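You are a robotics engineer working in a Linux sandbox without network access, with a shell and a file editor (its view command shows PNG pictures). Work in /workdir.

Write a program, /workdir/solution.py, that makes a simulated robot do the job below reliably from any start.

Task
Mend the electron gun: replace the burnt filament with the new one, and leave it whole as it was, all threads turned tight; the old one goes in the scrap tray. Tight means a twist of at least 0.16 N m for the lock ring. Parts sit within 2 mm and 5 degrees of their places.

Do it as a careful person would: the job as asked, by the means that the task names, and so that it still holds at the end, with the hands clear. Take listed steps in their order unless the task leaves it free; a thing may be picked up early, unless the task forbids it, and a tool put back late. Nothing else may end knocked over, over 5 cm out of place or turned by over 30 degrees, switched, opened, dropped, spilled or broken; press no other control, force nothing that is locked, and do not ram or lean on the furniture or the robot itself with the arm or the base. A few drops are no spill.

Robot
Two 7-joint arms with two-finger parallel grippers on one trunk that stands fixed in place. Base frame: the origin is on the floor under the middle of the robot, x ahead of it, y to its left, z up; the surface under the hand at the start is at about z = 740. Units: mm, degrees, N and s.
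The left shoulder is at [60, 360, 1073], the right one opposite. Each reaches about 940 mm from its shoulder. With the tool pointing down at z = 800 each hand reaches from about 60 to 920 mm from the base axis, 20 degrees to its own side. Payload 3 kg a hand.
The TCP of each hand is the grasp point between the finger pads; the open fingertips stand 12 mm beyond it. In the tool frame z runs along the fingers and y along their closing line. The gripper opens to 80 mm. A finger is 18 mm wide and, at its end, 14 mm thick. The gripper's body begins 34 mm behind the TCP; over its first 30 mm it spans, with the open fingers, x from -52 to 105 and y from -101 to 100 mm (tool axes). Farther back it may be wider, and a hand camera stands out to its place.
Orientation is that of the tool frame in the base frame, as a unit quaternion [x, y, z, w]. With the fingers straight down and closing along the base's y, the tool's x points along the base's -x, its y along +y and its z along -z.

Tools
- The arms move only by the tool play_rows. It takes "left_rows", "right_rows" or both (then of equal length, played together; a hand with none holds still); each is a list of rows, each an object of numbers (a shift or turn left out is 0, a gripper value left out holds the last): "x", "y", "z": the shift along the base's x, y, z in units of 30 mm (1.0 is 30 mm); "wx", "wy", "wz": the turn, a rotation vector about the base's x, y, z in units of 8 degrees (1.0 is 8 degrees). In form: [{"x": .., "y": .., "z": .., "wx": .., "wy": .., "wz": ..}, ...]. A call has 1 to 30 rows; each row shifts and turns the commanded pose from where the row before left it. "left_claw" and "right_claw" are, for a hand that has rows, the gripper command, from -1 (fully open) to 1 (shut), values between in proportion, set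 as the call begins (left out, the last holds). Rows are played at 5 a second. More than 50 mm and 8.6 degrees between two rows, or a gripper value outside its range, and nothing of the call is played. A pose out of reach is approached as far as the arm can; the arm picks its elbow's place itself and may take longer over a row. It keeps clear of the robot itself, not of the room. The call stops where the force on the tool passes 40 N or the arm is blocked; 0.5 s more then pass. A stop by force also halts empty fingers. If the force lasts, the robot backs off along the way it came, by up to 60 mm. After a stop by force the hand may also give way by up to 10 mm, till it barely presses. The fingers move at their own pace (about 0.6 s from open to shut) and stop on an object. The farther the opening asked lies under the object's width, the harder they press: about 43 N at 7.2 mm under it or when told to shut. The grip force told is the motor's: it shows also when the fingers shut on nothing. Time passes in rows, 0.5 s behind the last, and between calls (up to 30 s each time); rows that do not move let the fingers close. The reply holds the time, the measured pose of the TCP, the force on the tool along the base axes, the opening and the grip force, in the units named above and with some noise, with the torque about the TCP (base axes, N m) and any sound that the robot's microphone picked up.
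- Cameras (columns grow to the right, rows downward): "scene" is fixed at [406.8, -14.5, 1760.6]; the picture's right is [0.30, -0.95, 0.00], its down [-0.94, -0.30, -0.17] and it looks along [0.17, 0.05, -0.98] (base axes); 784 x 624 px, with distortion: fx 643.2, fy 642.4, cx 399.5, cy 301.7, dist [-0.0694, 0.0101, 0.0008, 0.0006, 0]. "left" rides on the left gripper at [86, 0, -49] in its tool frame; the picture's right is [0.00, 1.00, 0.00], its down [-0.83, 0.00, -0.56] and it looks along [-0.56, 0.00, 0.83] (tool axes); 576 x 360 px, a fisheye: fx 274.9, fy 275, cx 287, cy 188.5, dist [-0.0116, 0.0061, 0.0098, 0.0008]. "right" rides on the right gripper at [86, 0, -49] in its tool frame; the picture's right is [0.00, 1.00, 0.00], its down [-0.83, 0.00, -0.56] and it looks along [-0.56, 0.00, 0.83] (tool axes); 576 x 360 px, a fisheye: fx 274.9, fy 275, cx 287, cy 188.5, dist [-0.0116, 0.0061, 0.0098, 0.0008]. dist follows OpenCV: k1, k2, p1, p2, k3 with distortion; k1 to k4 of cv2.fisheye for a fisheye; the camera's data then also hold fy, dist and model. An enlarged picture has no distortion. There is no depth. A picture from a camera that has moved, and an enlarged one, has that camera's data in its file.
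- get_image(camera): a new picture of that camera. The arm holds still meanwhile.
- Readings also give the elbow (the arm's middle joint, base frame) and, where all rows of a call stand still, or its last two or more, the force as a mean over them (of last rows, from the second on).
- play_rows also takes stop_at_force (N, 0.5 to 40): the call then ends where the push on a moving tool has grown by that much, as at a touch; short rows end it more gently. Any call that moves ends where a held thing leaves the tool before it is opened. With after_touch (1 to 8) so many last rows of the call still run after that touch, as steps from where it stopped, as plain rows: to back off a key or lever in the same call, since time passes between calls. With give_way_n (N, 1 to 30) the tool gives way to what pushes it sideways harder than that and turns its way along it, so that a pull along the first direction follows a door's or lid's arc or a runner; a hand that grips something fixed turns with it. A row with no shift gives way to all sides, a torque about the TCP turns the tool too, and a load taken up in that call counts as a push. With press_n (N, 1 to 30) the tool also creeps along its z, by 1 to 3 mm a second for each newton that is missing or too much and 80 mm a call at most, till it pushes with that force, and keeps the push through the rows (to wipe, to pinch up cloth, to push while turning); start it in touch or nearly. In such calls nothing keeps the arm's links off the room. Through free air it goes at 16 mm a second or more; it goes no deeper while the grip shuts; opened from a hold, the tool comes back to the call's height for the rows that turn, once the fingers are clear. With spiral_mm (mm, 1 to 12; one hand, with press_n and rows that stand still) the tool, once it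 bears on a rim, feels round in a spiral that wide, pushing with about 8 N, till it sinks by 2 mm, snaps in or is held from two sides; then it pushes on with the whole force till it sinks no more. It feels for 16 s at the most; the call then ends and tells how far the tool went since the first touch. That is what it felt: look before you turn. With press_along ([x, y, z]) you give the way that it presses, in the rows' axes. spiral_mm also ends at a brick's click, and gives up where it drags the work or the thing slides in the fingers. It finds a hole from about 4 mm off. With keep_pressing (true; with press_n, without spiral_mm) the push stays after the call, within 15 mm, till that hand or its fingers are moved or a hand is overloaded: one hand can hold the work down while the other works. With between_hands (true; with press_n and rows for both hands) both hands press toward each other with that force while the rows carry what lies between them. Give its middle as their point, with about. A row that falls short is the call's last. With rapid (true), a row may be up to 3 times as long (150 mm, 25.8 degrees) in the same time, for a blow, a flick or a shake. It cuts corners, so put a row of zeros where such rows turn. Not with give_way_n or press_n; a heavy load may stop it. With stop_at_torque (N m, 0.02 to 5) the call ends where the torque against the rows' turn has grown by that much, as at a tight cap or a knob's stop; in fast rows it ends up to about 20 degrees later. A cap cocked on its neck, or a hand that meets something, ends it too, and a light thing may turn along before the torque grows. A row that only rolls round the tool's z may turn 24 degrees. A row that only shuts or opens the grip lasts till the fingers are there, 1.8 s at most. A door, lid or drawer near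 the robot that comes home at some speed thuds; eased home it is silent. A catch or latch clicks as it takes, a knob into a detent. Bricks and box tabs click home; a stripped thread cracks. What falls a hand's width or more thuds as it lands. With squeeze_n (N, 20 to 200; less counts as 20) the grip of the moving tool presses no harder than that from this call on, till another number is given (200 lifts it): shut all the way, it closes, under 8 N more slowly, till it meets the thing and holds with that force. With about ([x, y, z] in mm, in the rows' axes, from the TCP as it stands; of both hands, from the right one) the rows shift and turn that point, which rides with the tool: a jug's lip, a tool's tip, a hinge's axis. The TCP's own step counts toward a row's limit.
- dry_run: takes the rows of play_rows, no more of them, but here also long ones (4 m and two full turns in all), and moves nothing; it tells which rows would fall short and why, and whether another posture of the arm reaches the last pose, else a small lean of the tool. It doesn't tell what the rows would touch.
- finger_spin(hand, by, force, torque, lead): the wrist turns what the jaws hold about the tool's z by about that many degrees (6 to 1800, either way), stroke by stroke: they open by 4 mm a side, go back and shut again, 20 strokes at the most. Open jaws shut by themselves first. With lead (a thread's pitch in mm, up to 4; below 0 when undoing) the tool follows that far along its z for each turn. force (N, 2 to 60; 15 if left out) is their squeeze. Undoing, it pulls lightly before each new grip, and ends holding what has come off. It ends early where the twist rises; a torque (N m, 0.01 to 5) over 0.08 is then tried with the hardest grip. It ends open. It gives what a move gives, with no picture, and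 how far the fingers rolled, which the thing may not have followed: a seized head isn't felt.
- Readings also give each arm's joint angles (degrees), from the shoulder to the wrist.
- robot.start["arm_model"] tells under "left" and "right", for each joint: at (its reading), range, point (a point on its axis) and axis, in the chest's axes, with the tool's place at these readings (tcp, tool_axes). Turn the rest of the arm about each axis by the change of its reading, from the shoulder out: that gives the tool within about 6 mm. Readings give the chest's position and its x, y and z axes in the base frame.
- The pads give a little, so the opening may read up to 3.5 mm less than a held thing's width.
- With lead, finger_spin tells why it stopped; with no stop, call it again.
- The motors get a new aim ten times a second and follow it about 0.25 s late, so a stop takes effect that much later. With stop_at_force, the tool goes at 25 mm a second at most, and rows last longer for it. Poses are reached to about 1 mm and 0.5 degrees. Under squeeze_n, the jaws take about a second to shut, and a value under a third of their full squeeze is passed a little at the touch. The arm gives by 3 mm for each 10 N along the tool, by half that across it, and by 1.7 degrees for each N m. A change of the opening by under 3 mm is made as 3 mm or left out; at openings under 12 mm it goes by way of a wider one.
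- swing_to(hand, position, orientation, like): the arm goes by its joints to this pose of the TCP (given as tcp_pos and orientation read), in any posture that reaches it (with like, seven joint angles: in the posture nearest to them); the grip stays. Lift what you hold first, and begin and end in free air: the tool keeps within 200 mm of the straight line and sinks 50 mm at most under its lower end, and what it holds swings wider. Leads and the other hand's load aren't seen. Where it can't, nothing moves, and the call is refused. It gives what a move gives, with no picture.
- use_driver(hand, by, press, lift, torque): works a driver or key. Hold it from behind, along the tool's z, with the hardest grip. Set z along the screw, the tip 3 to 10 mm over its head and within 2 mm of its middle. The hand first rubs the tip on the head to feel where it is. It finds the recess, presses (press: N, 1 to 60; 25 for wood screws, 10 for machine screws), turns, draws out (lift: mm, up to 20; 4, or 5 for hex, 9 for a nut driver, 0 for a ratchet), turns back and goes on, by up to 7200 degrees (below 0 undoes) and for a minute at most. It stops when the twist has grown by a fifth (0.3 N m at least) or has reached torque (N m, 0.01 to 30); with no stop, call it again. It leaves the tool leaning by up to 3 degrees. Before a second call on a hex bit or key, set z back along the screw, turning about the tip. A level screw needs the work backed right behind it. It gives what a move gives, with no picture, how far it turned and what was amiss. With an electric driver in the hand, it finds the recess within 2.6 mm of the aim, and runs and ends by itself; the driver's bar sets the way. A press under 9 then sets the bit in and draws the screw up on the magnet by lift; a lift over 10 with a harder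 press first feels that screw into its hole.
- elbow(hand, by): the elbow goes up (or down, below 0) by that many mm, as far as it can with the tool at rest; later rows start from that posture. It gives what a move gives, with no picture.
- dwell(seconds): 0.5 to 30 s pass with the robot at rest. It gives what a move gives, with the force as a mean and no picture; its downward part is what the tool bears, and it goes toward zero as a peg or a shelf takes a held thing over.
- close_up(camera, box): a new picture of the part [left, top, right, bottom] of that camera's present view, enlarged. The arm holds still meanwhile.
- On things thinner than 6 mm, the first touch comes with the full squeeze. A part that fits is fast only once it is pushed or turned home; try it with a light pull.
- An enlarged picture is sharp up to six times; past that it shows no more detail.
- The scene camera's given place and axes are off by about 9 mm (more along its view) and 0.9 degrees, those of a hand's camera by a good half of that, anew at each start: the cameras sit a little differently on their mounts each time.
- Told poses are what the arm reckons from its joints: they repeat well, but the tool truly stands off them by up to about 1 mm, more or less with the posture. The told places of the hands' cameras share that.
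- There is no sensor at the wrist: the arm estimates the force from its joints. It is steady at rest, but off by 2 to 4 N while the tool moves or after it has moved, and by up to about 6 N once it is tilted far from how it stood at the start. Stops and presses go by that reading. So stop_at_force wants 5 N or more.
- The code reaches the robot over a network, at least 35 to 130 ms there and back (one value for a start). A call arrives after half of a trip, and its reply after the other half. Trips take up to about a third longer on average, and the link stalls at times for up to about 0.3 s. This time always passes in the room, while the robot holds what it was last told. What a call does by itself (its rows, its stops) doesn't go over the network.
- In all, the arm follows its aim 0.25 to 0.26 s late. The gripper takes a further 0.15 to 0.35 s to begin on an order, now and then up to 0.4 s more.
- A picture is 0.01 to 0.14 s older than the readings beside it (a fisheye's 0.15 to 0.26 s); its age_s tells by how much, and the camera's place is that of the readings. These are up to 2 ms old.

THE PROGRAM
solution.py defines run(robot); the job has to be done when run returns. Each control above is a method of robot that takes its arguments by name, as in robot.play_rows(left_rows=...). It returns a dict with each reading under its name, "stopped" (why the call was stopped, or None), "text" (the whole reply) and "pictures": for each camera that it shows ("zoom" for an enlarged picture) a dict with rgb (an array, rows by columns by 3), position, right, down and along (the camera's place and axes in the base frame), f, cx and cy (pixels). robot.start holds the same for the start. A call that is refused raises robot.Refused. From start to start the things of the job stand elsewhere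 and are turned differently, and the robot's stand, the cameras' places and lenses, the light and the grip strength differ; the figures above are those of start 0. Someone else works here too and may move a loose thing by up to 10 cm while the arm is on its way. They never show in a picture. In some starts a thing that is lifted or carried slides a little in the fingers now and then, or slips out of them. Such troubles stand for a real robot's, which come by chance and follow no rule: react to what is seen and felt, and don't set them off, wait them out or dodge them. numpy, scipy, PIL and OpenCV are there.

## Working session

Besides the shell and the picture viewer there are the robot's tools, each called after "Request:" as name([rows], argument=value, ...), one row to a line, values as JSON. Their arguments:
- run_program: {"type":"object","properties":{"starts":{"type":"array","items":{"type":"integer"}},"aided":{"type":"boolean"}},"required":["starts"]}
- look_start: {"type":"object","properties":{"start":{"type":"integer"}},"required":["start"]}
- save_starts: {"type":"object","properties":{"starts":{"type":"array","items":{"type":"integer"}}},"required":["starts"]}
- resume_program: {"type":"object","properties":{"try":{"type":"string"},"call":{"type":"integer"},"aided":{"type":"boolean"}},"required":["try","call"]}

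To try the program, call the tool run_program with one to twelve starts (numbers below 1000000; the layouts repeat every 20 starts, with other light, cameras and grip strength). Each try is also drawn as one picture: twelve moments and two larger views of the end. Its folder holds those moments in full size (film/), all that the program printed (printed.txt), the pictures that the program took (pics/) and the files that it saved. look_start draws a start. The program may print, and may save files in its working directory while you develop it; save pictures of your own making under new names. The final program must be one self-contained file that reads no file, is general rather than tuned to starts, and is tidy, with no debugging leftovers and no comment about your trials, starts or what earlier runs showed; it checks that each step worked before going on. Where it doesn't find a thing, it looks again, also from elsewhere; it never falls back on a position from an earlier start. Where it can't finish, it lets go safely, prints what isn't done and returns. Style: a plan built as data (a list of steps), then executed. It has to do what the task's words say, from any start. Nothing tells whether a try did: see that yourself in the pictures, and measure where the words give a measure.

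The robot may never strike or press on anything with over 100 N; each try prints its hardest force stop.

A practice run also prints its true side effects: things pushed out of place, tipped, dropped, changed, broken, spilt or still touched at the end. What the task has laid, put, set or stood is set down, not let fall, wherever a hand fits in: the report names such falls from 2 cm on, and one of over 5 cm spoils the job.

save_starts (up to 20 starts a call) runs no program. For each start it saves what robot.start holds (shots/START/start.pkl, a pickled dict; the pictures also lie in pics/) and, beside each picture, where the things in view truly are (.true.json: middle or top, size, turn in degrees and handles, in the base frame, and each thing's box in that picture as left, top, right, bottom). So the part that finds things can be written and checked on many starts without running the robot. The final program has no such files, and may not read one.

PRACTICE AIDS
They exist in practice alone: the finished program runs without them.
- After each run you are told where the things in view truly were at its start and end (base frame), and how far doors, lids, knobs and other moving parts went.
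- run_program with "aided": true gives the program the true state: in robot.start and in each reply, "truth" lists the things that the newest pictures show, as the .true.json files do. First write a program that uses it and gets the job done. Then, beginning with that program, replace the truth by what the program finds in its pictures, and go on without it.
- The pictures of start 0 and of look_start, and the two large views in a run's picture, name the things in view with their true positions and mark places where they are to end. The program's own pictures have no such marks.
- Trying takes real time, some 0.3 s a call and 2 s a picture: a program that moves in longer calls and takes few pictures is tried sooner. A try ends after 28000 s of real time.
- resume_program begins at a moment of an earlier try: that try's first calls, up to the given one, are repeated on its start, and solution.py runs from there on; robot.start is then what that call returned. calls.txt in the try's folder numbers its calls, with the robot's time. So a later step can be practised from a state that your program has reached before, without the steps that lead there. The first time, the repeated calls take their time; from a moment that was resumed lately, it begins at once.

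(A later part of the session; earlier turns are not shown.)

Request:
resume_program(try="runs/008_start0", call=177, aided=true)

```text
start 0: the program ran to its end; ended at 434 s after 74 calls; force stops 0; side effects: none; picture: runs/009_start0/film.png
truly, at the start (base frame, mm): new filament middle [495.0, -60.0, 751.0], turned 58.0 degrees; dust cover middle [620.0, 100.0, 846.0], turned -90.0 degrees; lock ring middle [620.0, 100.0, 823.0], turned -90.0 degrees; gun scrap top [654.0, -195.0, 744.0], turned -81.0 degrees; scrap tray middle [654.0, -195.0, 753.0], turned -81.0 degrees; filament holder middle [567.0, -46.0, 747.0], turned -97.0 degrees
truly, at the end (base frame, mm): new filament middle [495.0, -60.0, 751.0], turned 58.0 degrees; spacer ring middle [399.0, 99.0, 744.0], turned -91.0 degrees; grid cup middle [621.0, 100.0, 840.0], turned -90.0 degrees; dust cover middle [480.0, 201.0, 754.0], turned -90.0 degrees; lock ring middle [440.0, 76.0, 748.0], turned -81.0 degrees; burnt filament middle [620.0, 100.0, 830.0], turned -90.0 degrees; gun scrap top [654.0, -195.0, 744.0], turned -81.0 degrees; filament holder middle [567.0, -46.0, 747.0], turned -97.0 degrees; scrap tray middle [654.0, -195.0, 753.0], turned -81.0 degrees; leaflet middle [922.0, 99.0, 873.0], turned -87.0 degrees
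ow 1 (row 1: joint 7 at its end (1 is at the shoulder); short by 0.0 mm and 6.0 degrees)']
38 -111.3 0.15 -2.1 4.5 ['right hand out of reach, approached as far as the arm can: row 1 (row 1: joint 7 at its end (1 is at the shoulder); short by 0.0 mm and 6.0 degrees)']
39 -111.3 0.15 -2.1 4.6 ['right hand out of reach, approached as far as the arm can: row 1 (row 1: joint 7 at its end (1 is at the shoulder); short by 0.0 mm and 6.0 degrees)']
40 -111.3 0.15 -2.1 4.5 ['right hand out of reach, approached as far as the arm can: row 1 (row 1: joint 7 at its end (1 is at the shoulder); short by 0.0 mm and 6.0 degrees)']
41 -111.3 0.15 -2.1 4.6 ['right hand out of reach, approached as far as the arm can: row 1 (row 1: joint 7 at its end (1 is at the shoulder); short by 0.0 mm and 6.0 degrees)']
42 -111.3 0.15 -2.1 4.6 ['right hand out of reach, approached as far as the arm can: row 1 (row 1: joint 7 at its end (1 is at the shoulder); short by 0.0 mm and 6.0 degrees)']
43 -111.3 0.15 -2.1 4.7 ['right hand out of reach, approached as far as the arm can: row 1 (row 1: joint 7 at its end (1 is at the shoulder); short by 0.0 mm and 6.0 degrees)']
44 -111.3 0.14 -2.2 4.3 ['right hand out of reach, approached as far as the arm can: row 1 (row 1: joint 7 at its end (1 is at the shoulder); short by 0.0 mm and 6.0 degrees)']
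45 -111.3 0.14 -2.1 4.5 ['right hand out of reach, approached as far as the arm can: row 1 (row 1: joint 7 at its end (1 is at the shoulder); short by 0.0 mm and 6.0 degrees)']
46 -111.3 0.14 -2.1 5.2 ['right hand out of reach, approached as far as the arm can: row 1 (row 1: joint 7 at its end (1 is at the shoulder); short by 0.0 mm and 6.0 degrees)']
47 -111.3 0.14 -2.1 3.9 ['right hand out of reach, approached as far as the arm can: row 1 (row 1: joint 7 at its end (1 is at the shoulder); short by 0.0 mm and 6.0 degrees)']
48 -111.3 0.14 -2.1 4.5 ['right hand out of reach, approached as far as the arm can: row 1 (row 1: joint 7 at its end (1 is at the shoulder); short by 0.0 mm and 6.0 degrees)']
49 -111.3 0.14 -2.1 4.4 ['right hand out of reach, approached as far as the arm can: row 1 (row 1: joint 7 at its end (1 is at the shoulder); short by 0.0 mm and 6.0 degrees)']
ringspun truth [('new fi', [495.0, -60.0, 751.0], 58.0, 144), ('spacer', [399.0, 99.0, 744.0], -91.0, 0), ('grid c', [621.0, 100.0, 840.0], -90.0, 0), ('dust c', [480.0, 201.0, 754.0], -90.0, 0), ('lock r', [440.0, 76.0, 748.0], -81.0, 0), ('burnt ', [620.0, 100.0, 830.0], -90.0, 0)]
```

```bash
cd /workdir; cut -c1-200 $(ls -d runs/*|tail -1)/printed.txt | head -40
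```

```text
step 0.01 1
   ([450.4, 449.7, 1120.2], [0.0, 0.0, 0.0])
   ([450.4, 449.7, 1120.2], [0.0, 0.0, 0.0])
   ([450.4, 449.7, 1120.2], [0.0, 0.0, 0.0])
   ([450.4, 449.7, 1120.2], [0.0, 0.0, 0.0])
   ([450.4, 449.7, 1120.2], [0.0, 0.0, 0.0])
step 0.3 1
   ([450.4, 449.7, 1120.2], [0.0, 0.0, 0.0])
   ([450.0, 449.6, 1119.3], [0.0, 0.0, 0.0])
   ([450.3, 449.6, 1119.7], [0.0, 0.0, 0.0])
   ([450.3, 449.5, 1118.7], [0.0, 0.0, 0.0])
   ([450.3, 449.5, 1118.8], [0.0, 0.0, 0.0])
step 1 1
   ([450.1, 449.5, 1117.6], [0.0, 0.0, 0.0])
   ([450.1, 449.6, 1116.9], [0.0, 0.0, 0.0])
   ([449.9, 449.6, 1115.6], [0.0, 0.0, 0.0])
   ([450.0, 449.6, 1114.6], [0.0, 0.0, 0.0])
   ([450.2, 449.5, 1113.6], [0.0, 0.0, 0.0])
step 1 5
   ([450.2, 449.6, 1108.6], [0.0, 0.0, 0.0])
   ([450.3, 449.4, 1103.7], [0.0, 0.0, 0.0])
   ([450.3, 449.5, 1098.9], [0.0, 0.0, 0.0])
   ([450.4, 449.4, 1094.0], [0.0, 0.0, 0.0])
   ([450.2, 449.4, 1088.4], [0.0, 0.0, 0.0])
grip t 388.7 p [482.9, 108.5, 836.5] eul [ 0.1  0.  -0.3] F [0.8, 0.0, -2.1] T [0.07, 0.08, 0.19] w 0.0 g 4.6 stop 
0 -6.4 0.16 -0.9 4.9 []
1 -12.3 0.12 -1.8 4.1 []
2 -18.6 0.1 -2.3 4.5 []
3 -24.2 0.19 -1.4 4.7 []
4 -30.6 0.21 -1.8 4.5 []
5 -36.4 0.09 -1.7 4.9 []
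6 -42.6 0.11 0.0 4.3 []
7 -48.2 0.08 -0.3 3.8 []
8 -54.3 0.16 -1.4 4.9 []
9 -60.6 0.11 -2.1 4.8 []
10 -66.4 0.04 -1.9 4.7 []
11 -72.2 0.12 -1.3 4.3 []
12 -78.2 0.21 -1.7 4.7 []
13 -84.3 0.26 -1.2 4.7 []
14 -90.3 0.04 -2.0 4.8 []
```

```bash
cd /workdir; paste runs/008_start0/calls.txt runs/009_start0/calls.txt | awk 'NR%8==0 || (NR>98 && NR<125)' | head -50; head -3 runs/009_start0/calls.txt
```

```text
8 12.9 s play_rows	8 12.9 s play_rows
16 22.7 s play_rows	16 22.7 s play_rows
24 33.6 s get_image	24 33.6 s get_image
32 158.7 s play_rows	32 158.7 s play_rows
40 168.4 s play_rows	40 168.4 s play_rows
48 178.6 s play_rows	48 178.6 s play_rows
56 187.6 s play_rows	56 187.6 s play_rows
64 198.1 s play_rows	64 198.1 s play_rows
72 209.3 s play_rows	72 209.3 s play_rows
80 219.8 s play_rows	80 219.8 s play_rows
88 233.2 s play_rows	88 233.2 s play_rows
96 240.0 s close_up	96 240.0 s close_up
99 246.7 s play_rows	99 246.7 s play_rows
100 248.5 s play_rows	100 248.5 s play_rows
101 249.9 s play_rows	101 249.9 s play_rows
102 252.5 s play_rows	102 252.5 s play_rows
103 253.6 s dwell	103 253.6 s dwell
104 255.1 s play_rows	104 255.1 s play_rows
105 256.1 s play_rows	105 256.1 s play_rows
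106 257.1 s play_rows	106 257.1 s play_rows
107 258.2 s play_rows	107 258.2 s play_rows
108 259.8 s play_rows	108 259.8 s play_rows
109 260.8 s play_rows	109 260.8 s play_rows
110 261.8 s play_rows	110 261.8 s play_rows
111 262.9 s play_rows	111 262.9 s play_rows
112 264.5 s play_rows	112 264.5 s play_rows
113 265.9 s play_rows	113 265.9 s play_rows
114 267.6 s play_rows	114 267.6 s play_rows
115 268.6 s play_rows	115 268.6 s play_rows
116 269.6 s play_rows	116 269.6 s play_rows
117 270.6 s play_rows	117 270.6 s play_rows
118 273.5 s play_rows	118 273.5 s play_rows
119 275.1 s play_rows	119 275.1 s play_rows
120 277.3 s play_rows	120 277.3 s play_rows
121 278.5 s play_rows	121 278.5 s play_rows
122 279.6 s play_rows	122 279.6 s play_rows
123 282.8 s play_rows	123 281.9 s play_rows
124 284.6 s play_rows	124 283.7 s play_rows
128 290.9 s play_rows	128 289.8 s play_rows
136 300.5 s play_rows	136 299.9 s play_rows
144 312.9 s play_rows	144 311.9 s play_rows
152 324.6 s play_rows	152 323.7 s play_rows
160 340.6 s play_rows	160 339.7 s play_rows
168 349.9 s close_up	168 348.7 s close_up
176 364.3 s close_up	176 362.8 s close_up
184 468.5 s get_image	184 371.1 s play_rows
	192 377.7 s play_rows
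	200 389.7 s play_rows
	208 397.9 s play_rows
	216 406.1 s play_rows
1 1.8 s play_rows
2 4.0 s play_rows
3 4.2 s close_up
```

View /workdir/runs/009_start0/film.png

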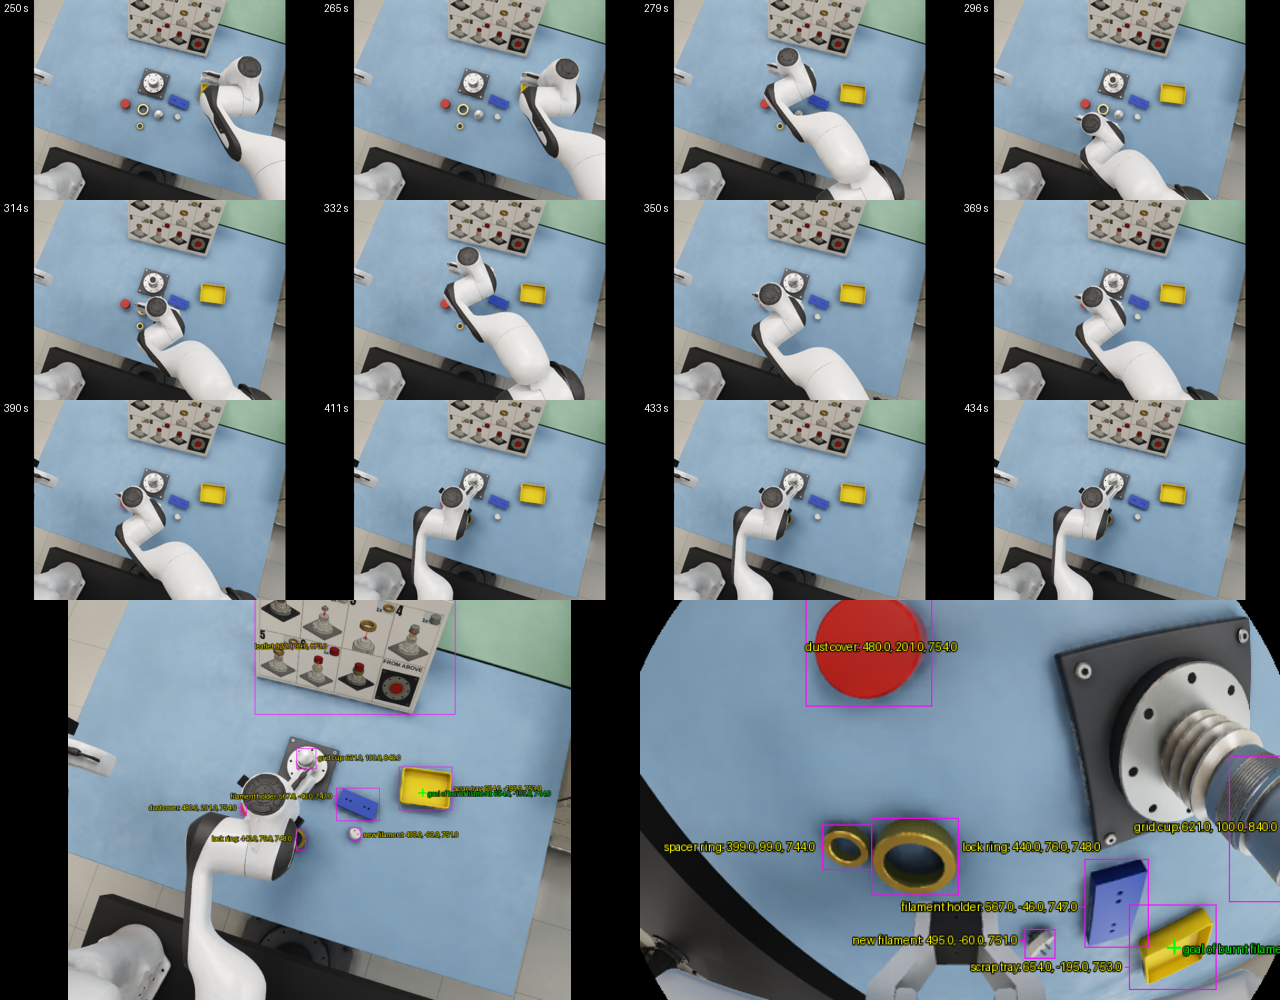

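```bash
cd /workdir
cat > lib1.py <<'EOF'
import numpy as np, cv2, pickle
from scipy.spatial.transform import Rotation as Rot
DOWN = Rot.from_quat([0,1,0,0])
def Rz(a): return Rot.from_euler('z',a,degrees=True)
def Ry(a): return Rot.from_euler('y',a,degrees=True)
def ori(yaw,tilt=0): return Rz(yaw)*Ry(tilt)*DOWN
class Lost(Exception): pass
class Arm:
    def __init__(s,robot,h):
        s.r=robot; s.h=h; s.last=dict(robot.start); s.sync(); s.n=0
    def sync(s): s.p,s.R=s.pose()
    def pose(s): return np.array(s.last[s.h+'_tcp_pos'],float),Rot.from_quat(s.last[s.h+'_orientation'])
    def call(s,name,**k):
        r=getattr(s.r,name)(**k); s.last={**s.last,**r}
        extra=[x for x in r['text'].split('\n') if not x.startswith(('left_','right_','chest','clock','stopped in','stops so')) and 'joints allow' not in x]
        if name not in('get_image','close_up'):
            if extra: print('    !',r['clock'],extra)
            if r['stopped'] and 'as much as was asked' not in r['stopped']: print('    STOP',r['clock'],r['stopped'],r[s.h+'_tcp_pos'],r[s.h+'_gripper_width'])
        return r
    def show(s,tag=''):
        l=s.last; h=s.h
        print(tag,'t',l['clock'],'p',l[h+'_tcp_pos'],'F',l[h+'_force'],'w',l[h+'_gripper_width'],'g',l[h+'_grasp_force'],'touch' if l['stopped'] else '')
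    def go(s,p=None,R=None,step=45,rstep=8.4,width=None,hold=0,**k):
        h=s.h; p0,R0=s.p,s.R
        p=p0 if p is None else np.array(p,float); R=R0 if R is None else R; d=p-p0
        z0,z1=R0.apply([0,0,1]),R.apply([0,0,1]); ax=np.cross(z0,z1); an=np.arctan2(np.linalg.norm(ax),z0@z1); sw=ax/(np.linalg.norm(ax)+1e-12)*an
        tw=((Rot.from_rotvec(sw)*R0).inv()*R).as_rotvec(degrees=True)[2]
        j7=s.last[h+'_joint angles'][6]; sg=1 if h=='right' else -1
        tw=min((tw,tw-360,tw+360),key=lambda t:abs(j7+sg*t+45))if not -205<j7+sg*tw<115 else tw
        n=max(1,int(np.ceil(max(np.linalg.norm(d)/step,np.hypot(np.degrees(an),tw)/rstep))))
        Rs=[Rot.from_rotvec(sw*i/n)*R0*Rz(tw*i/n) for i in range(n+1)]
        rows=[dict(zip(('x','y','z','wx','wy','wz'),map(float,np.r_[d/30/n,(Rs[i+1]*Rs[i].inv()).as_rotvec(degrees=True)/8]))) for i in range(n)]+[{'x':0.0}]*hold
        s.p,s.R=p,R
        while rows:
            a={h+'_rows':rows[:30]}; rows=rows[30:]
            if width is not None: a[h+'_claw']=float(1-width/40)
            r=s.call('play_rows',**a,**k)
            if 'out of reach' in r['text']: raise RuntimeError('reach')
            if r['stopped']:
                s.sync()
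                if 'as much as was asked' not in r['stopped']: raise Lost(r['stopped'])
                return True
        q,S=s.pose(); s.p=s.p+0.3*(q-s.p); s.R=Rot.from_rotvec(0.3*(S*s.R.inv()).as_rotvec())*s.R
        return False
    def grip(s,width,**k):
        return s.call('play_rows',**{s.h+'_rows':[{'x':0.0}],s.h+'_claw':float(np.clip(1-width/40,-1,1))},**k)
    def save(s,name,pic):
        s.n+=1; q=dict(pic); q['rgb']=cv2.imencode('.png',pic['rgb'][...,::-1])[1]
        pickle.dump((q,{k:v for k,v in s.last.items() if k not in('pictures','arm_model','text')}),open('v%02d_%s.pkl'%(s.n,name),'wb'))
    def snap(s,name):
        r=s.call('get_image',camera=s.h); s.save(name,r['pictures'][s.h]); return r['pictures'][s.h]
    def zoom(s,P,rad,name):
        p,R=s.pose(); c=dict(s.r.start['pictures'][s.h]); c.update(position=p+R.apply(CAMP),right=R.apply([0,1,0]),down=R.apply([-.8275,0,-.5615]),along=R.apply(CAMA))
        u=project(c,P); k=max(48,c['f']*rad/np.linalg.norm(P-c['position']))
        u=np.clip(u,[k,k],[576-k,360-k])
        r=s.call('close_up',camera=s.h,box=[float(b) for b in (u[0]-k,u[1]-k,u[0]+k,u[1]+k)]); s.save(name,r['pictures']['zoom'])
    def true(s,name):
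        for t in s.last['truth']:
            if t['name']==name: return t
def project(c,P):
    P=np.asarray(P,float); d=P-c['position']
    x,y,z=d@c['right'],d@c['down'],d@c['along']
    r=np.hypot(x,y)+1e-12; t=np.arctan2(r,z); k=c['dist']
    td=t*(1+k[0]*t**2+k[1]*t**4+k[2]*t**6+k[3]*t**8); u,v=x/r*td,y/r*td
    return np.stack([c['f']*u+c['cx'],c['fy']*v+c['cy']],-1)
CAMP=np.array([86,0,-49.]); CAMA=np.array([-0.5615,0,0.8275])
EOF
cat > ex7.py <<'EOF'
def run(robot):
    a=Arm(robot,'right'); l=Arm(robot,'left')
    l.go([400,520,1100])
    G=np.array(a.true('dust cover')['centre'])*[1,1,0]
    a.go([430,-20,1080],ori(0)); a.snap('survey')
    fil=a.true('new filament'); F=np.array(fil['centre'])
    at=lambda p,z:np.array([p[0],p[1],z],float)
    parks={n:np.array([330+80*(i//2),G[1]+100*(i%2)+20*(i//2)]) for i,n in enumerate(['dust cover','lock ring','grid cup','spacer ring'])}
    a.go(at([330,-120],900),ori(-60),width=70); a.go(at([330,-120],810))
    a.zoom(a.p,62,'fing70'); a.grip(30); a.zoom(a.p,40,'fing30'); a.go(at([330,-120],910),width=65)
    for y in (0,90):
        a.go(at(G,910),ori(y)); a.zoom(at(G,830),55,'gun%d'%y)
    a.snap('gunraw')
    info={'dust cover':(848,65,757,40),'lock ring':(827.5,70,752.7,42),'grid cup':(844,58,760,38),'spacer ring':(846,50,753,30),'burnt filament':(837.5,44,765,28)}
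    def hand(n,tag): a.zoom(a.p+[0,0,-3],info[n][3],tag+'_'+n.split()[1]); print(tag,n,np.round(a.true(n)['centre']-a.pose()[0],1),a.true(n)['tilt'])
    held={}
    for n,(z,w,zt,r) in info.items():
        a.go(at(G,890),ori(90),width=w); a.go(at(G,z+8)); a.go(at(G,z),step=4)
        if n=='lock ring':
            for i in range(4):
                r=a.call('finger_spin',hand='right',by=-1800,force=25,lead=-1.5); a.sync()
                if r['stopped']: break
        else: a.grip(0,squeeze_n=40); a.show('grip')
        hand(n,'on')
        a.go(at(a.p,a.p[2]+20),step=7); a.show('pulled'); a.go(at(a.p,900),step=15)
        P=parks[n] if n in parks else np.array(a.true('scrap tray')['centre'])
        a.go(at(P,900),ori(0 if n in parks else 0)); a.go(at(P,zt+25)); hand(n,'low')
        a.go(at(P,zt+3),step=10); a.go(at(P,zt-4),step=1,stop_at_force=5); a.show('down'); a.grip(w); a.go(at(P,900))
    for y in (0,90):
        a.go(at(G,875),ori(y)); a.zoom(at(G,824),35,'sock%d'%y)
    a.go(at(G,900))
    for y in (0,90):
        a.go(at(F,900),ori(y)); a.go(at(F,830)); a.zoom(at(F,752),32,'fil%d'%y); a.go(at(F,900))
    a.snap('filraw'); fil=a.true('new filament'); print(fil)
    if fil['tilt']>3: return
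    F=np.array(fil['centre']); y=(fil['yaw']+90+45)%180-45
    info['new filament']=(837.5,40,760.5,28)
    for n in ['new filament','spacer ring','grid cup','lock ring','dust cover']:
        z,w,zt,r=info[n]; P=parks.get(n,F); R=ori(y if n=='new filament' else 0)
        a.go(at(P,900),R,width=w); a.go(at(P,zt+50)); a.zoom(at(P,750),r+5,'park_'+n.split()[1])
        t=a.true(n); print('parked',t['centre'],P); P=t['centre']
        a.go(at(P,zt+20)); a.go(at(P,zt),step=7); a.grip(0,squeeze_n=40); a.show('grip')
        a.go(at(P,900),step=25); a.go(at(G,900),ori(0 if n=='new filament' else 90))
        top={'new filament':14,'spacer ring':18}.get(n,34)
        a.go(at(G,z+top)); hand(n,'hover')
        a.go(at(G,z+10),step=2,stop_at_force=7) or a.go(at(G,z-2),step=1,stop_at_force=7); a.show('in')
        if n=='lock ring':
            for i in range(4):
                r=a.call('finger_spin',hand='right',by=1800,force=20,lead=1.5,torque=0.25); a.sync()
                if r['stopped']: break
            a.go(at(G,828),ori(120)); a.grip(0,squeeze_n=200); out=[]
            for i in range(30):
                a.go(R=Rz(-3)*a.R,hold=1); out.append((round(float((a.pose()[1]*DOWN.inv()).as_euler('zyx',degrees=True)[0]),1),a.last['right_ft_torque'][2]))
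                if 'crack' in a.last['text']: break
            print(out)
        a.grip(w); a.go(at(G,890)); a.zoom(at(G,835),40,'set_'+n.split()[1]); print('set',a.true(n))
EOF
cat lib1.py ex7.py > solution.py
```

```text
(no output)
```

Request:
run_program(starts=[21,22,27,30], aided=true)

```text
start 21: the program ran to its end; ended at 473 s after 208 calls; force stops 0; side effects: none; picture: runs/010_start21/film.png
truly, at the start (base frame, mm): new filament middle [655.0, -69.0, 753.0], turned 14.0 degrees; dust cover middle [670.0, 50.0, 846.0], turned -90.0 degrees; lock ring middle [670.0, 50.0, 823.0], turned -90.0 degrees; gun scrap top [778.0, -146.0, 744.0], turned -106.0 degrees; filament holder middle [578.0, -119.0, 747.0], turned -63.0 degrees
truly, at the end (base frame, mm): new filament middle [670.0, 50.0, 830.0], turned -88.0 degrees; dust cover middle [669.0, 51.0, 846.0], turned -89.0 degrees; lock ring middle [670.0, 50.0, 823.0], turned 51.0 degrees; burnt filament middle [778.0, -146.0, 757.0], turned -180.0 degrees; gun scrap top [779.0, -146.0, 744.0], turned -106.0 degrees; filament holder middle [578.0, -119.0, 747.0], turned -63.0 degrees; scrap tray middle [779.0, -146.0, 753.0], turned -106.0 degrees; leaflet middle [968.0, 65.0, 873.0], turned -94.0 degrees
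, 767.0]}
parked [655.0, -69.0, 753.0] [655. -69. 753.]
grip t 257.3 p [655.0, -69.5, 760.0] F [0.4, -0.9, 0.0] w 26.7 g 38.8 
hover new filament [ 0.7 -0.2 -6.3] 1
in t 266.9 p [670.3, 50.4, 842.8] F [0.4, 0.3, 1.3] w 26.7 g 39.2 touch
set {'name': 'new filament', 'centre': [670.0, 50.0, 830.0], 'size': [28.0, 28.0, 26.0], 'yaw': -88.0, 'tilt': 0, 'foot_top_z': [817.0, 843.0]}
parked [409.0, 171.0, 744.0] [410. 170.]
grip t 275.2 p [409.2, 171.0, 753.1] F [0.8, 0.6, 0.8] w 30.9 g 38.9 
hover spacer ring [ 0.   0.4 -8.3] 0
in t 285.2 p [670.0, 49.8, 846.1] F [1.0, -0.7, 3.1] w 30.9 g 39.2 
set {'name': 'spacer ring', 'centre': [670.0, 50.0, 838.0], 'size': [32.0, 32.0, 9.0], 'yaw': -89.0, 'tilt': 0, 'foot_top_z': [833.0, 842.0]}
parked [410.0, 70.0, 755.0] [410.  70.]
grip t 294.9 p [409.7, 70.0, 759.8] F [0.6, -0.8, 0.9] w 37.9 g 39.0 
hover grid cup [-0.8  0.3 -4.2] 0
in t 306.3 p [669.9, 50.0, 843.9] F [0.1, -1.6, 5.4] w 37.9 g 38.9 
set {'name': 'grid cup', 'centre': [670.0, 51.0, 840.0], 'size': [44.0, 44.0, 31.0], 'yaw': -90.0, 'tilt': 0, 'foot_top_z': [824.0, 855.0]}
parked [330.0, 150.0, 748.0] [330. 150.]
grip t 316.5 p [329.9, 149.9, 752.5] F [0.8, -0.3, 1.8] w 52.6 g 39.4 
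hover lock ring [-0.4  0.4 -4. ] 0
in t 327.0 p [670.3, 49.8, 832.3] F [1.8, 0.2, 0.5] w 52.5 g 39.0 touch
    ! 391.6 ['fingers rolled: 1070.0', 'strokes: 7']
    ! 415.2 ['fingers rolled: 41.0', 'strokes: 2', 'stopped: the twist at the wrist rose to the torque asked for']
    STOP 415.2 the twist at the wrist rose to the torque asked for [670.2, 49.9, 828.4] 66.1
[(118.4, 0.53), (115.1, 0.23), (111.9, 0.07), (108.4, -0.12), (105.2, -0.1), (102.3, -0.39), (99.8, 0.13), (97.7, 0.78), (94.8, 0.65), (91.6, 0.57), (88.4, 0.6), (85.1, 0.04), (82.0, 0.17), (79.0, 0.33), (75.3, -0.54), (72.0, -0.19), (69.2, -0.37), (67.6, 0.45), (65.0, 0.76), (61.8, 0.59), (58.6, 0.63), (55.2, 0.38), (52.1, 0.48), (49.0, 0.33), (45.5, 0.1), (42.5, -0.19), (39.2, -0.11), (36.2, -0.17), (34.8, 0.81), (31.8, 0.63)]
set {'name': 'lock ring', 'centre': [670.0, 50.0, 823.0], 'size': [54.0, 54.0, 16.0], 'yaw': 51.0, 'tilt': 0, 'foot_top_z': [815.0, 831.0]}
parked [330.0, 50.0, 754.0] [330.  50.]
grip t 459.2 p [329.9, 49.9, 756.9] F [-0.2, 0.6, 1.3] w 44.9 g 39.2 
hover dust cover [-0.3  0.6 -2.3] 1
in t 470.7 p [669.8, 50.6, 848.2] F [-0.2, 0.8, 6.3] w 44.9 g 38.8 
set {'name': 'dust cover', 'centre': [669.0, 51.0, 846.0], 'size': [45.0, 45.0, 29.0], 'yaw': -89.0, 'tilt': 0, 'foot_top_z': [831.0, 860.0]}

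start 22: the program ran to its end; ended at 554 s after 210 calls; force stops 0; side effects: none; picture: runs/010_start22/film.png
truly, at the start (base frame, mm): new filament middle [526.0, -31.0, 753.0], turned 149.0 degrees; dust cover middle [620.0, 100.0, 846.0], turned -90.0 degrees; lock ring middle [620.0, 100.0, 823.0], turned -90.0 degrees; gun scrap top [689.0, -146.0, 744.0], turned -58.0 degrees; scrap tray middle [689.0, -146.0, 753.0], turned -58.0 degrees; filament holder middle [704.0, -3.0, 747.0], turned -112.0 degrees
truly, at the end (base frame, mm): new filament middle [620.0, 100.0, 830.0], turned 90.0 degrees; dust cover middle [620.0, 99.0, 845.0], turned -89.0 degrees; lock ring middle [620.0, 100.0, 823.0], turned 138.0 degrees; burnt filament middle [690.0, -147.0, 757.0], turned -180.0 degrees; gun scrap top [690.0, -146.0, 744.0], turned -58.0 degrees; filament holder middle [704.0, -3.0, 747.0], turned -112.0 degrees; scrap tray middle [690.0, -146.0, 753.0], turned -58.0 degrees; leaflet middle [901.0, -22.0, 873.0], turned -98.0 degrees
rip t 288.7 p [526.3, -31.4, 760.6] F [-0.8, 1.1, 0.7] w 26.9 g 32.6 
hover new filament [ 1.  -0.3 -7. ] 0
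in t 298.1 p [619.4, 100.2, 843.4] F [2.4, 0.9, 0.3] w 26.9 g 32.4 touch
set {'name': 'new filament', 'centre': [620.0, 100.0, 830.0], 'size': [28.0, 28.0, 26.0], 'yaw': 89.0, 'tilt': 0, 'foot_top_z': [817.0, 843.0]}
parked [411.0, 219.0, 744.0] [410. 220.]
grip t 307.7 p [411.2, 219.4, 752.4] F [-1.3, 1.5, 3.3] w 31.1 g 32.7 
hover spacer ring [ 0.  -1.2 -8.4] 0
in t 317.8 p [619.9, 100.7, 845.6] F [-0.4, -0.8, 3.4] w 31.1 g 33.3 
set {'name': 'spacer ring', 'centre': [621.0, 99.0, 838.0], 'size': [32.0, 32.0, 9.0], 'yaw': -89.0, 'tilt': 0, 'foot_top_z': [833.0, 842.0]}
parked [411.0, 120.0, 755.0] [410. 120.]
grip t 327.5 p [411.5, 119.9, 760.4] F [1.1, 0.3, 1.3] w 37.5 g 33.4 
hover grid cup [ 0.8 -0.9 -5.1] 0
in t 339.1 p [620.3, 99.8, 844.5] F [1.6, 2.0, 1.2] w 37.5 g 32.8 
set {'name': 'grid cup', 'centre': [621.0, 99.0, 840.0], 'size': [44.0, 44.0, 31.0], 'yaw': -90.0, 'tilt': 0, 'foot_top_z': [824.0, 855.0]}
parked [332.0, 200.0, 748.0] [330. 200.]
grip t 348.7 p [331.7, 199.8, 752.4] F [0.1, 2.3, -0.9] w 52.0 g 32.8 
hover lock ring [-0.1 -0.9 -5.2] 0
in t 359.6 p [619.6, 100.3, 832.1] F [0.1, 1.9, -1.0] w 52.0 g 32.6 touch
    ! 423.5 ['fingers rolled: 1070.0', 'strokes: 7']
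    ! 484.5 ['fingers rolled: 420.0', 'strokes: 7']
    ! 496.5 ['fingers rolled: 1.0', 'strokes: 2', 'stopped: the twist at the wrist rose to the torque asked for']
    STOP 496.5 the twist at the wrist rose to the torque asked for [618.9, 100.3, 827.4] 67.2
[(118.4, 0.91), (115.1, 0.48), (111.8, 0.42), (108.7, 0.38), (105.5, 0.31), (102.3, 0.04), (99.2, -0.08), (95.9, -0.13), (93.2, -0.43), (91.5, 0.63), (88.4, 0.63), (84.7, 0.68), (81.8, 0.65), (78.6, 0.44), (75.5, 0.31), (72.3, 0.26), (69.0, 0.19), (66.0, 0.1), (63.1, 0.36), (61.4, 0.88), (58.4, 0.91), (55.0, 0.63), (52.0, 0.62), (48.7, 0.61), (45.4, 0.35), (42.1, 0.31), (39.3, 0.21), (35.9, 0.01), (33.0, 0.0), (31.3, 0.85)]
set {'name': 'lock ring', 'centre': [620.0, 100.0, 823.0], 'size': [54.0, 54.0, 16.0], 'yaw': 138.0, 'tilt': 0, 'foot_top_z': [815.0, 831.0]}
parked [331.0, 101.0, 754.0] [330. 100.]
grip t 539.9 p [331.3, 100.8, 756.9] F [1.5, 1.4, 0.7] w 45.1 g 33.7 
hover dust cover [ 0.  -1.5 -2.4] 0
in t 551.3 p [620.1, 100.6, 847.9] F [-1.2, 2.4, 4.8] w 45.1 g 33.1 
set {'name': 'dust cover', 'centre': [620.0, 99.0, 845.0], 'size': [45.0, 45.0, 29.0], 'yaw': -89.0, 'tilt': 0, 'foot_top_z': [831.0, 860.0]}

start 27: the program crashed; ended at 178 s after 51 calls; force stops 0; side effects: gun grid is still touched; picture: runs/010_start27/film.png
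truly, at the start (base frame, mm): new filament middle [518.0, -134.0, 753.0], turned 5.0 degrees; dust cover middle [570.0, 100.0, 846.0], turned -90.0 degrees; lock ring middle [570.0, 100.0, 823.0], turned -90.0 degrees; gun scrap top [617.0, -191.0, 744.0], turned -83.0 degrees; filament holder middle [522.0, -76.0, 747.0], turned -90.0 degrees; scrap tray middle [617.0, -191.0, 753.0], turned -83.0 degrees
truly, at the end (base frame, mm): new filament middle [518.0, -134.0, 753.0], turned 5.0 degrees; grid cup middle [570.0, 100.0, 840.0], turned -89.0 degrees; dust cover middle [331.0, 100.0, 754.0], turned -180.0 degrees; lock ring middle [330.0, 199.0, 748.0], turned 4.0 degrees; gun scrap top [617.0, -191.0, 744.0], turned -83.0 degrees; filament holder middle [522.0, -76.0, 747.0], turned -90.0 degrees; leaflet middle [824.0, 171.0, 873.0], turned -101.0 degrees; scrap tray middle [617.0, -191.0, 753.0], turned -83.0 degrees
grip t 22.7 p [569.6, 99.9, 848.1] F [-1.2, -0.3, -0.4] w 44.8 g 31.8 
on dust cover [ 0.4  0.1 -2.1] 0
pulled t 24.0 p [569.8, 99.8, 868.2] F [-0.4, 1.0, -0.8] w 45.0 g 31.9 
low dust cover [ 1.4 -0.2 -2.4] 0
down t 32.1 p [330.2, 99.8, 757.0] F [0.7, -0.2, 0.7] w 45.0 g 31.5 touch
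    ! 106.8 ['fingers rolled: -890.0', 'strokes: 6']
    ! 152.8 ['fingers rolled: -540.0', 'strokes: 4', 'stopped: it has come off its thread and is still held']
    STOP 152.8 it has come off its thread and is still held [569.6, 99.8, 837.5] 53.8
on lock ring [ 0.4  0.2 -4.5] 1
pulled t 154.1 p [569.5, 99.6, 858.2] F [0.4, 1.4, -3.6] w 53.6 g 32.0 
low lock ring [-0.3 -0.6 -5.3] 1
down t 167.4 p [329.7, 199.7, 752.7] F [0.5, 2.1, -0.7] w 53.6 g 31.3 touch
grip t 176.6 p [569.9, 99.4, 844.4] F [-0.2, 2.3, -1.7] w 37.6 g 32.1 
on grid cup [ 0.1  0.6 -4.4] 0
pulled t 177.9 p [569.4, 99.6, 864.9] F [0.1, -0.1, -1.6] w 38.0 g 0.0 
    STOP 178.4 stopped in row 1 (right hand): the held thing left the tool; the commanded pose is now the measured one [569.4, 99.7, 867.3] 6.8
Traceback (most recent call last):
  File "solution.py", line 91, in run
    a.go(at(a.p,a.p[2]+20),step=7); a.show('pulled'); a.go(at(a.p,900),step=15)
                                                      ~~~~^^^^^^^^^^^^^^^^^^^^^
  File "solution.py", line 41, in go
    if 'as much as was asked' not in r['stopped']: raise Lost(r['stopped'])
                                                   ^^^^^^^^^^^^^^^^^^^^^^^^
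<run_path>.Lost: stopped in row 1 (right hand): the held thing left the tool; the commanded pose is now the measured one

start 30: the program ran to its end; ended at 230 s after 99 calls; force stops 0; side effects: gun lock on the floor; gun cover on the floor; picture: runs/010_start30/film.png
truly, at the start (base frame, mm): new filament middle [605.0, -54.0, 751.0], turned 5.0 degrees; dust cover middle [720.0, 50.0, 846.0], turned -90.0 degrees; lock ring middle [720.0, 50.0, 823.0], turned -90.0 degrees; gun scrap top [841.0, -196.0, 744.0], turned -70.0 degrees; filament holder middle [648.0, -108.0, 747.0], turned -129.0 degrees
truly, at the end (base frame, mm): new filament middle [605.0, -54.0, 751.0], turned 5.0 degrees; spacer ring middle [410.0, 170.0, 744.0], turned 180.0 degrees; grid cup middle [410.0, 70.0, 755.0], turned -180.0 degrees; dust cover middle [613.0, 403.0, 23.0], turned 152.0 degrees; lock ring middle [439.0, 148.0, 8.0], turned 179.0 degrees; burnt filament middle [841.0, -196.0, 757.0], turned 179.0 degrees; gun scrap top [841.0, -196.0, 744.0], turned -70.0 degrees; filament holder middle [648.0, -108.0, 747.0], turned -129.0 degrees; scrap tray middle [841.0, -196.0, 753.0], turned -70.0 degrees; leaflet middle [950.0, 125.0, 873.0], turned -80.0 degrees
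grip t 21.7 p [720.3, 49.6, 847.7] F [-0.9, 0.2, 1.2] w 44.8 g 29.9 
on dust cover [-0.3  0.4 -1.7] 0
pulled t 23.1 p [719.9, 49.5, 867.8] F [-0.5, -0.3, -1.4] w 45.1 g 30.0 
low dust cover [ 0.1 -0.1 -1.6] 1
down t 32.1 p [330.5, 50.6, 756.4] F [-1.0, -1.4, 1.3] w 45.1 g 30.3 touch
    ! 33.3 ['heard: thud']
    ! 34.8 ['heard: thud']
    ! 106.5 ['fingers rolled: -870.0', 'strokes: 6']
    ! 138.0 ['fingers rolled: -360.0', 'strokes: 3', 'stopped: it has come off its thread and is still held']
    STOP 138.0 it has come off its thread and is still held [720.5, 50.2, 837.3] 53.9
on lock ring [-0.5 -0.2 -4.3] 2
pulled t 139.4 p [720.7, 49.6, 857.5] F [-0.6, -1.2, -3.4] w 53.5 g 29.9 
low lock ring [ 0.7  0.2 -4.9] 1
down t 151.6 p [329.6, 149.4, 752.7] F [-0.8, -0.8, 0.6] w 53.5 g 29.8 touch
    ! 152.9 ['heard: thud']
    ! 154.3 ['heard: thud']
grip t 161.2 p [720.4, 49.7, 844.4] F [-1.2, -0.7, 1.2] w 37.8 g 30.0 
on grid cup [-0.4  0.3 -4.4] 0
pulled t 162.6 p [720.1, 49.6, 863.5] F [-0.4, 0.2, -2.5] w 37.8 g 29.2 
low grid cup [ 0.4 -1.1 -5.4] 0
down t 171.1 p [409.8, 70.3, 760.3] F [0.1, -0.7, 1.3] w 37.8 g 30.3 touch
grip t 180.4 p [719.9, 49.4, 845.4] F [-2.0, 0.0, 1.2] w 31.1 g 29.6 
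on spacer ring [ 0.1  0.6 -7.4] 0
pulled t 181.8 p [719.9, 49.4, 865.7] F [-1.0, -0.9, -2.8] w 31.1 g 29.8 
low spacer ring [-0.1 -0.4 -8.7] 0
down t 190.5 p [410.2, 170.1, 752.6] F [0.1, 0.1, 1.4] w 31.1 g 30.1 touch
grip t 199.9 p [720.3, 50.1, 837.4] F [0.1, -0.5, 1.7] w 26.9 g 30.2 
on burnt filament [-0.3 -0.1 -7.4] 0
pulled t 201.3 p [720.6, 50.3, 857.3] F [0.6, 0.2, -0.8] w 26.9 g 30.4 
low burnt filament [-0.1  0.1 -7.9] 0
down t 210.7 p [841.6, -196.2, 764.9] F [-1.7, -0.3, 1.0] w 26.9 g 30.2 touch
{'name': 'new filament', 'centre': [605.0, -54.0, 751.0], 'size': [28.0, 28.0, 26.0], 'yaw': 5.0, 'tilt': 144, 'foot_top_z': [732.0, 770.0]}
```

```bash
ls /workdir/runs
```

```text
002_start0
003_start0
004_start0
005_start0
006_start0
007_start0
008_start0
009_start0
010_start21
010_start22
010_start27
010_start30
```

```bash
cd /workdir
cat > dv.py <<'EOF'
import pickle,glob,cv2,numpy as np
def load(f):
    if '*' in f: f=sorted(glob.glob(f))[0]
    p,r=pickle.load(open(f,'rb'))
    if p['rgb'].ndim<3: p['rgb']=cv2.imdecode(p['rgb'],1)[...,::-1].copy()
    return p,r
def sheet(ims,name='tmp/a.png',n=4,s=400):
    ims=[cv2.resize(i,(s,s),interpolation=cv2.INTER_AREA) for i in ims]
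    while len(ims)%n: ims.append(ims[0]*0)
    cv2.imwrite(name,np.vstack([np.hstack(ims[k:k+n]) for k in range(0,len(ims),n)])[...,::-1])
EOF
ls runs/010_start22/*.pkl | xargs -n1 basename | tr '\n' ' '; python3 -c "
from dv import *
d='runs/010_start22/'
sheet([load(d+'*'+k+'.pkl')[0]['rgb'] for k in ['fing70','fing30','gun0','gun90','on_cover','sock90','fil0','hover_filament','hover_ring','set_filament']]+[load('runs/010_start30/*fil0.pkl')[0]['rgb'],load('runs/010_start30/*fil90.pkl')[0]['rgb']])
"
```

```text
v01_survey.pkl v02_fing70.pkl v03_fing30.pkl v04_gun0.pkl v05_gun90.pkl v06_gunraw.pkl v07_on_cover.pkl v08_low_cover.pkl v09_on_ring.pkl v10_low_ring.pkl v11_on_cup.pkl v12_low_cup.pkl v13_on_ring.pkl v14_low_ring.pkl v15_on_filament.pkl v16_low_filament.pkl v17_sock0.pkl v18_sock90.pkl v19_fil0.pkl v20_fil90.pkl v21_filraw.pkl v22_park_filament.pkl v23_hover_filament.pkl v24_set_filament.pkl v25_park_ring.pkl v26_hover_ring.pkl v27_set_ring.pkl v28_park_cup.pkl v29_hover_cup.pkl v30_set_cup.pkl v31_park_ring.pkl v32_hover_ring.pkl v33_set_ring.pkl v34_park_cover.pkl v35_hover_cover.pkl v36_set_cover.pkl 
```

View /workdir/tmp/a.png

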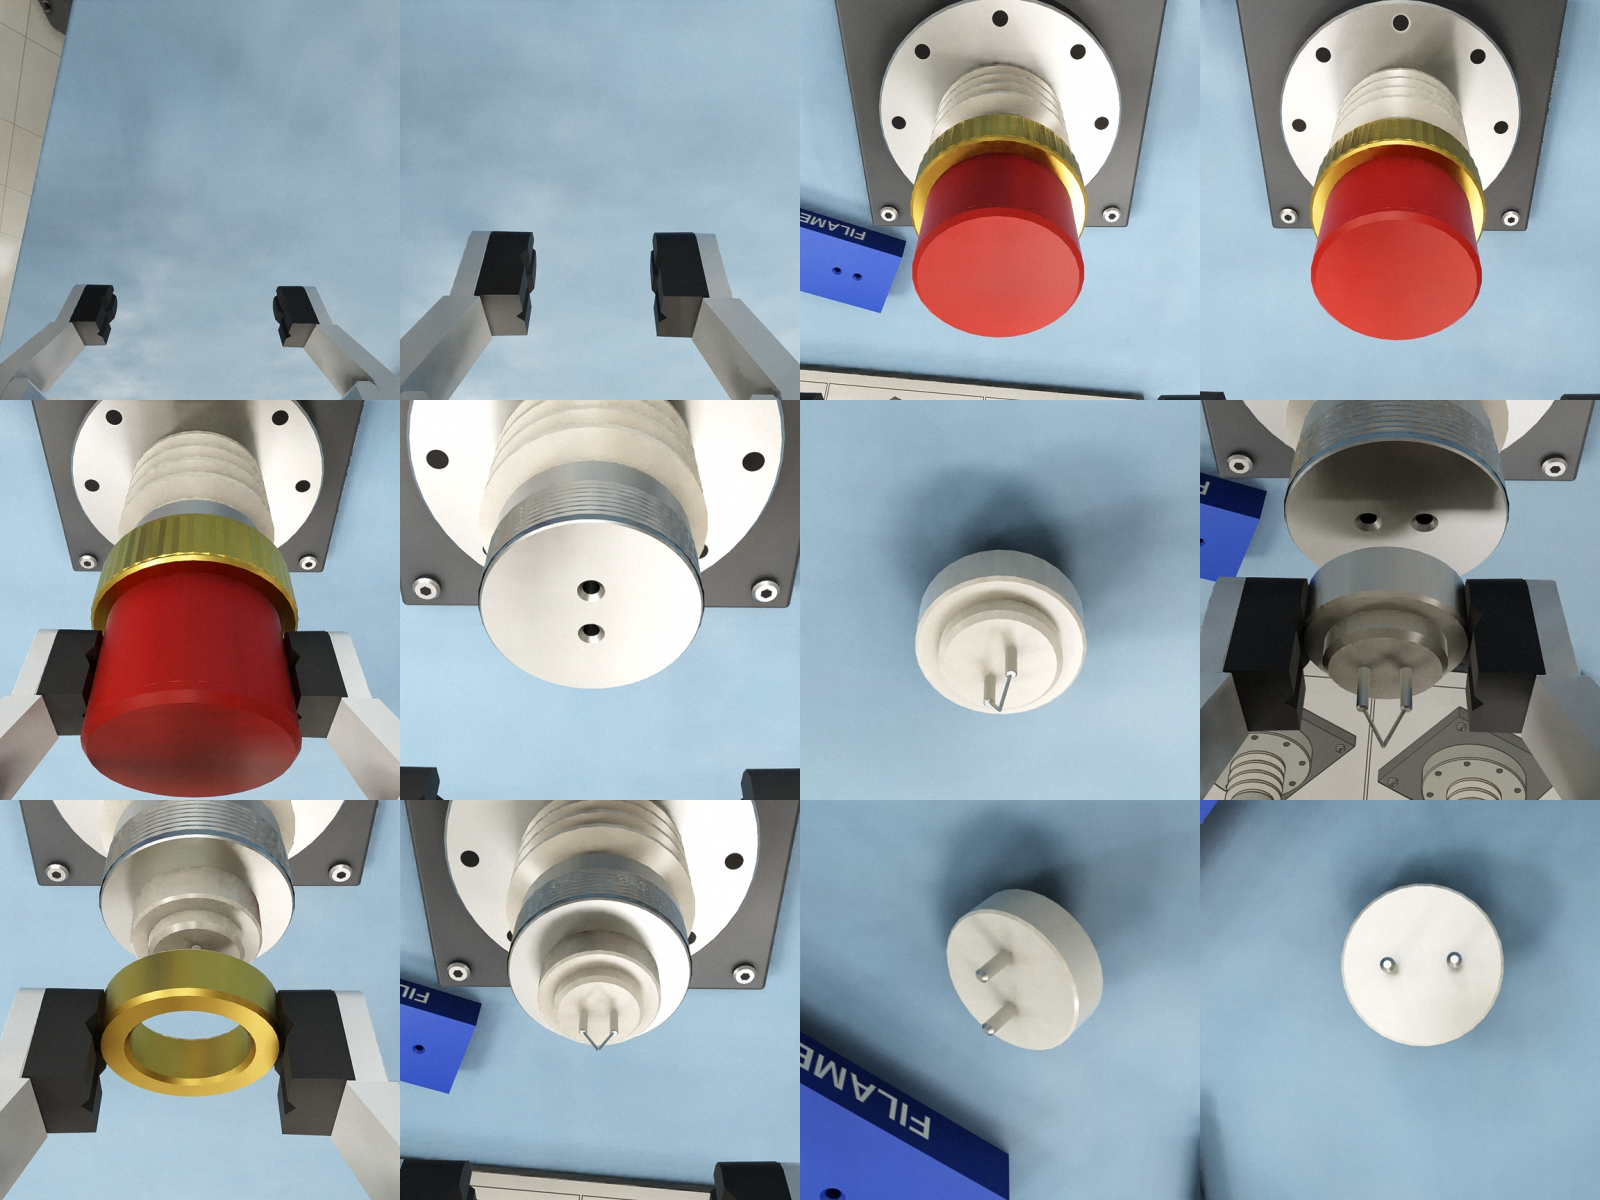

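```bash
cd /workdir; python3 -c "
from dv import *
d='runs/010_start22/'
a,r=load(d+'*fing30.pkl'); b,r2=load(d+'*fing70.pkl')
print({k:v for k,v in a.items() if k!='rgb'},r['right_gripper_width'],r['right_orientation'],r['right_tcp_pos'])
print({k:v for k,v in b.items() if k!='rgb'},r2['right_gripper_width'])
def crop(im,x0,y0,s,k):
    c=(255*(im[y0:y0+s,x0:x0+s]/255.)**0.6).astype('uint8'); c=cv2.resize(c,None,fx=k,fy=k,interpolation=cv2.INTER_CUBIC)
    for t in range(0,s,20):
        cv2.putText(c,str(x0+t),(t*k,12),0,.4,(255,0,0)); cv2.line(c,(t*k+k//2,0),(t*k+k//2,25),(255,0,0))
        cv2.putText(c,str(y0+t),(0,t*k),0,.4,(255,0,0)); cv2.line(c,(0,t*k+k//2),(25,t*k+k//2),(255,0,0))
    return c
sheet([crop(a['rgb'],40,320,180,4),crop(a['rgb'],340,320,180,4)],n=2,s=720)
"
```

```text
{'position': array([286.4, -45.3, 859. ]), 'right': array([0.8649, 0.5019, 0.0052]), 'down': array([ 0.4115, -0.7151,  0.565 ]), 'along': array([ 0.2874, -0.4865, -0.8251]), 'f': 574.7, 'cx': 287.7, 'cy': 121.8, 'age_s': 0.185} 29.9 [0.499, 0.866, 0.001, 0.002] [329.8, -119.9, 810.5]
{'position': array([286.1, -45.2, 859.3]), 'right': array([0.8645, 0.5025, 0.0054]), 'down': array([ 0.4117, -0.7145,  0.5656]), 'along': array([ 0.2881, -0.4867, -0.8247]), 'f': 336.4, 'cx': 286.2, 'cy': 286.6, 'age_s': 0.202} 69.9
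```

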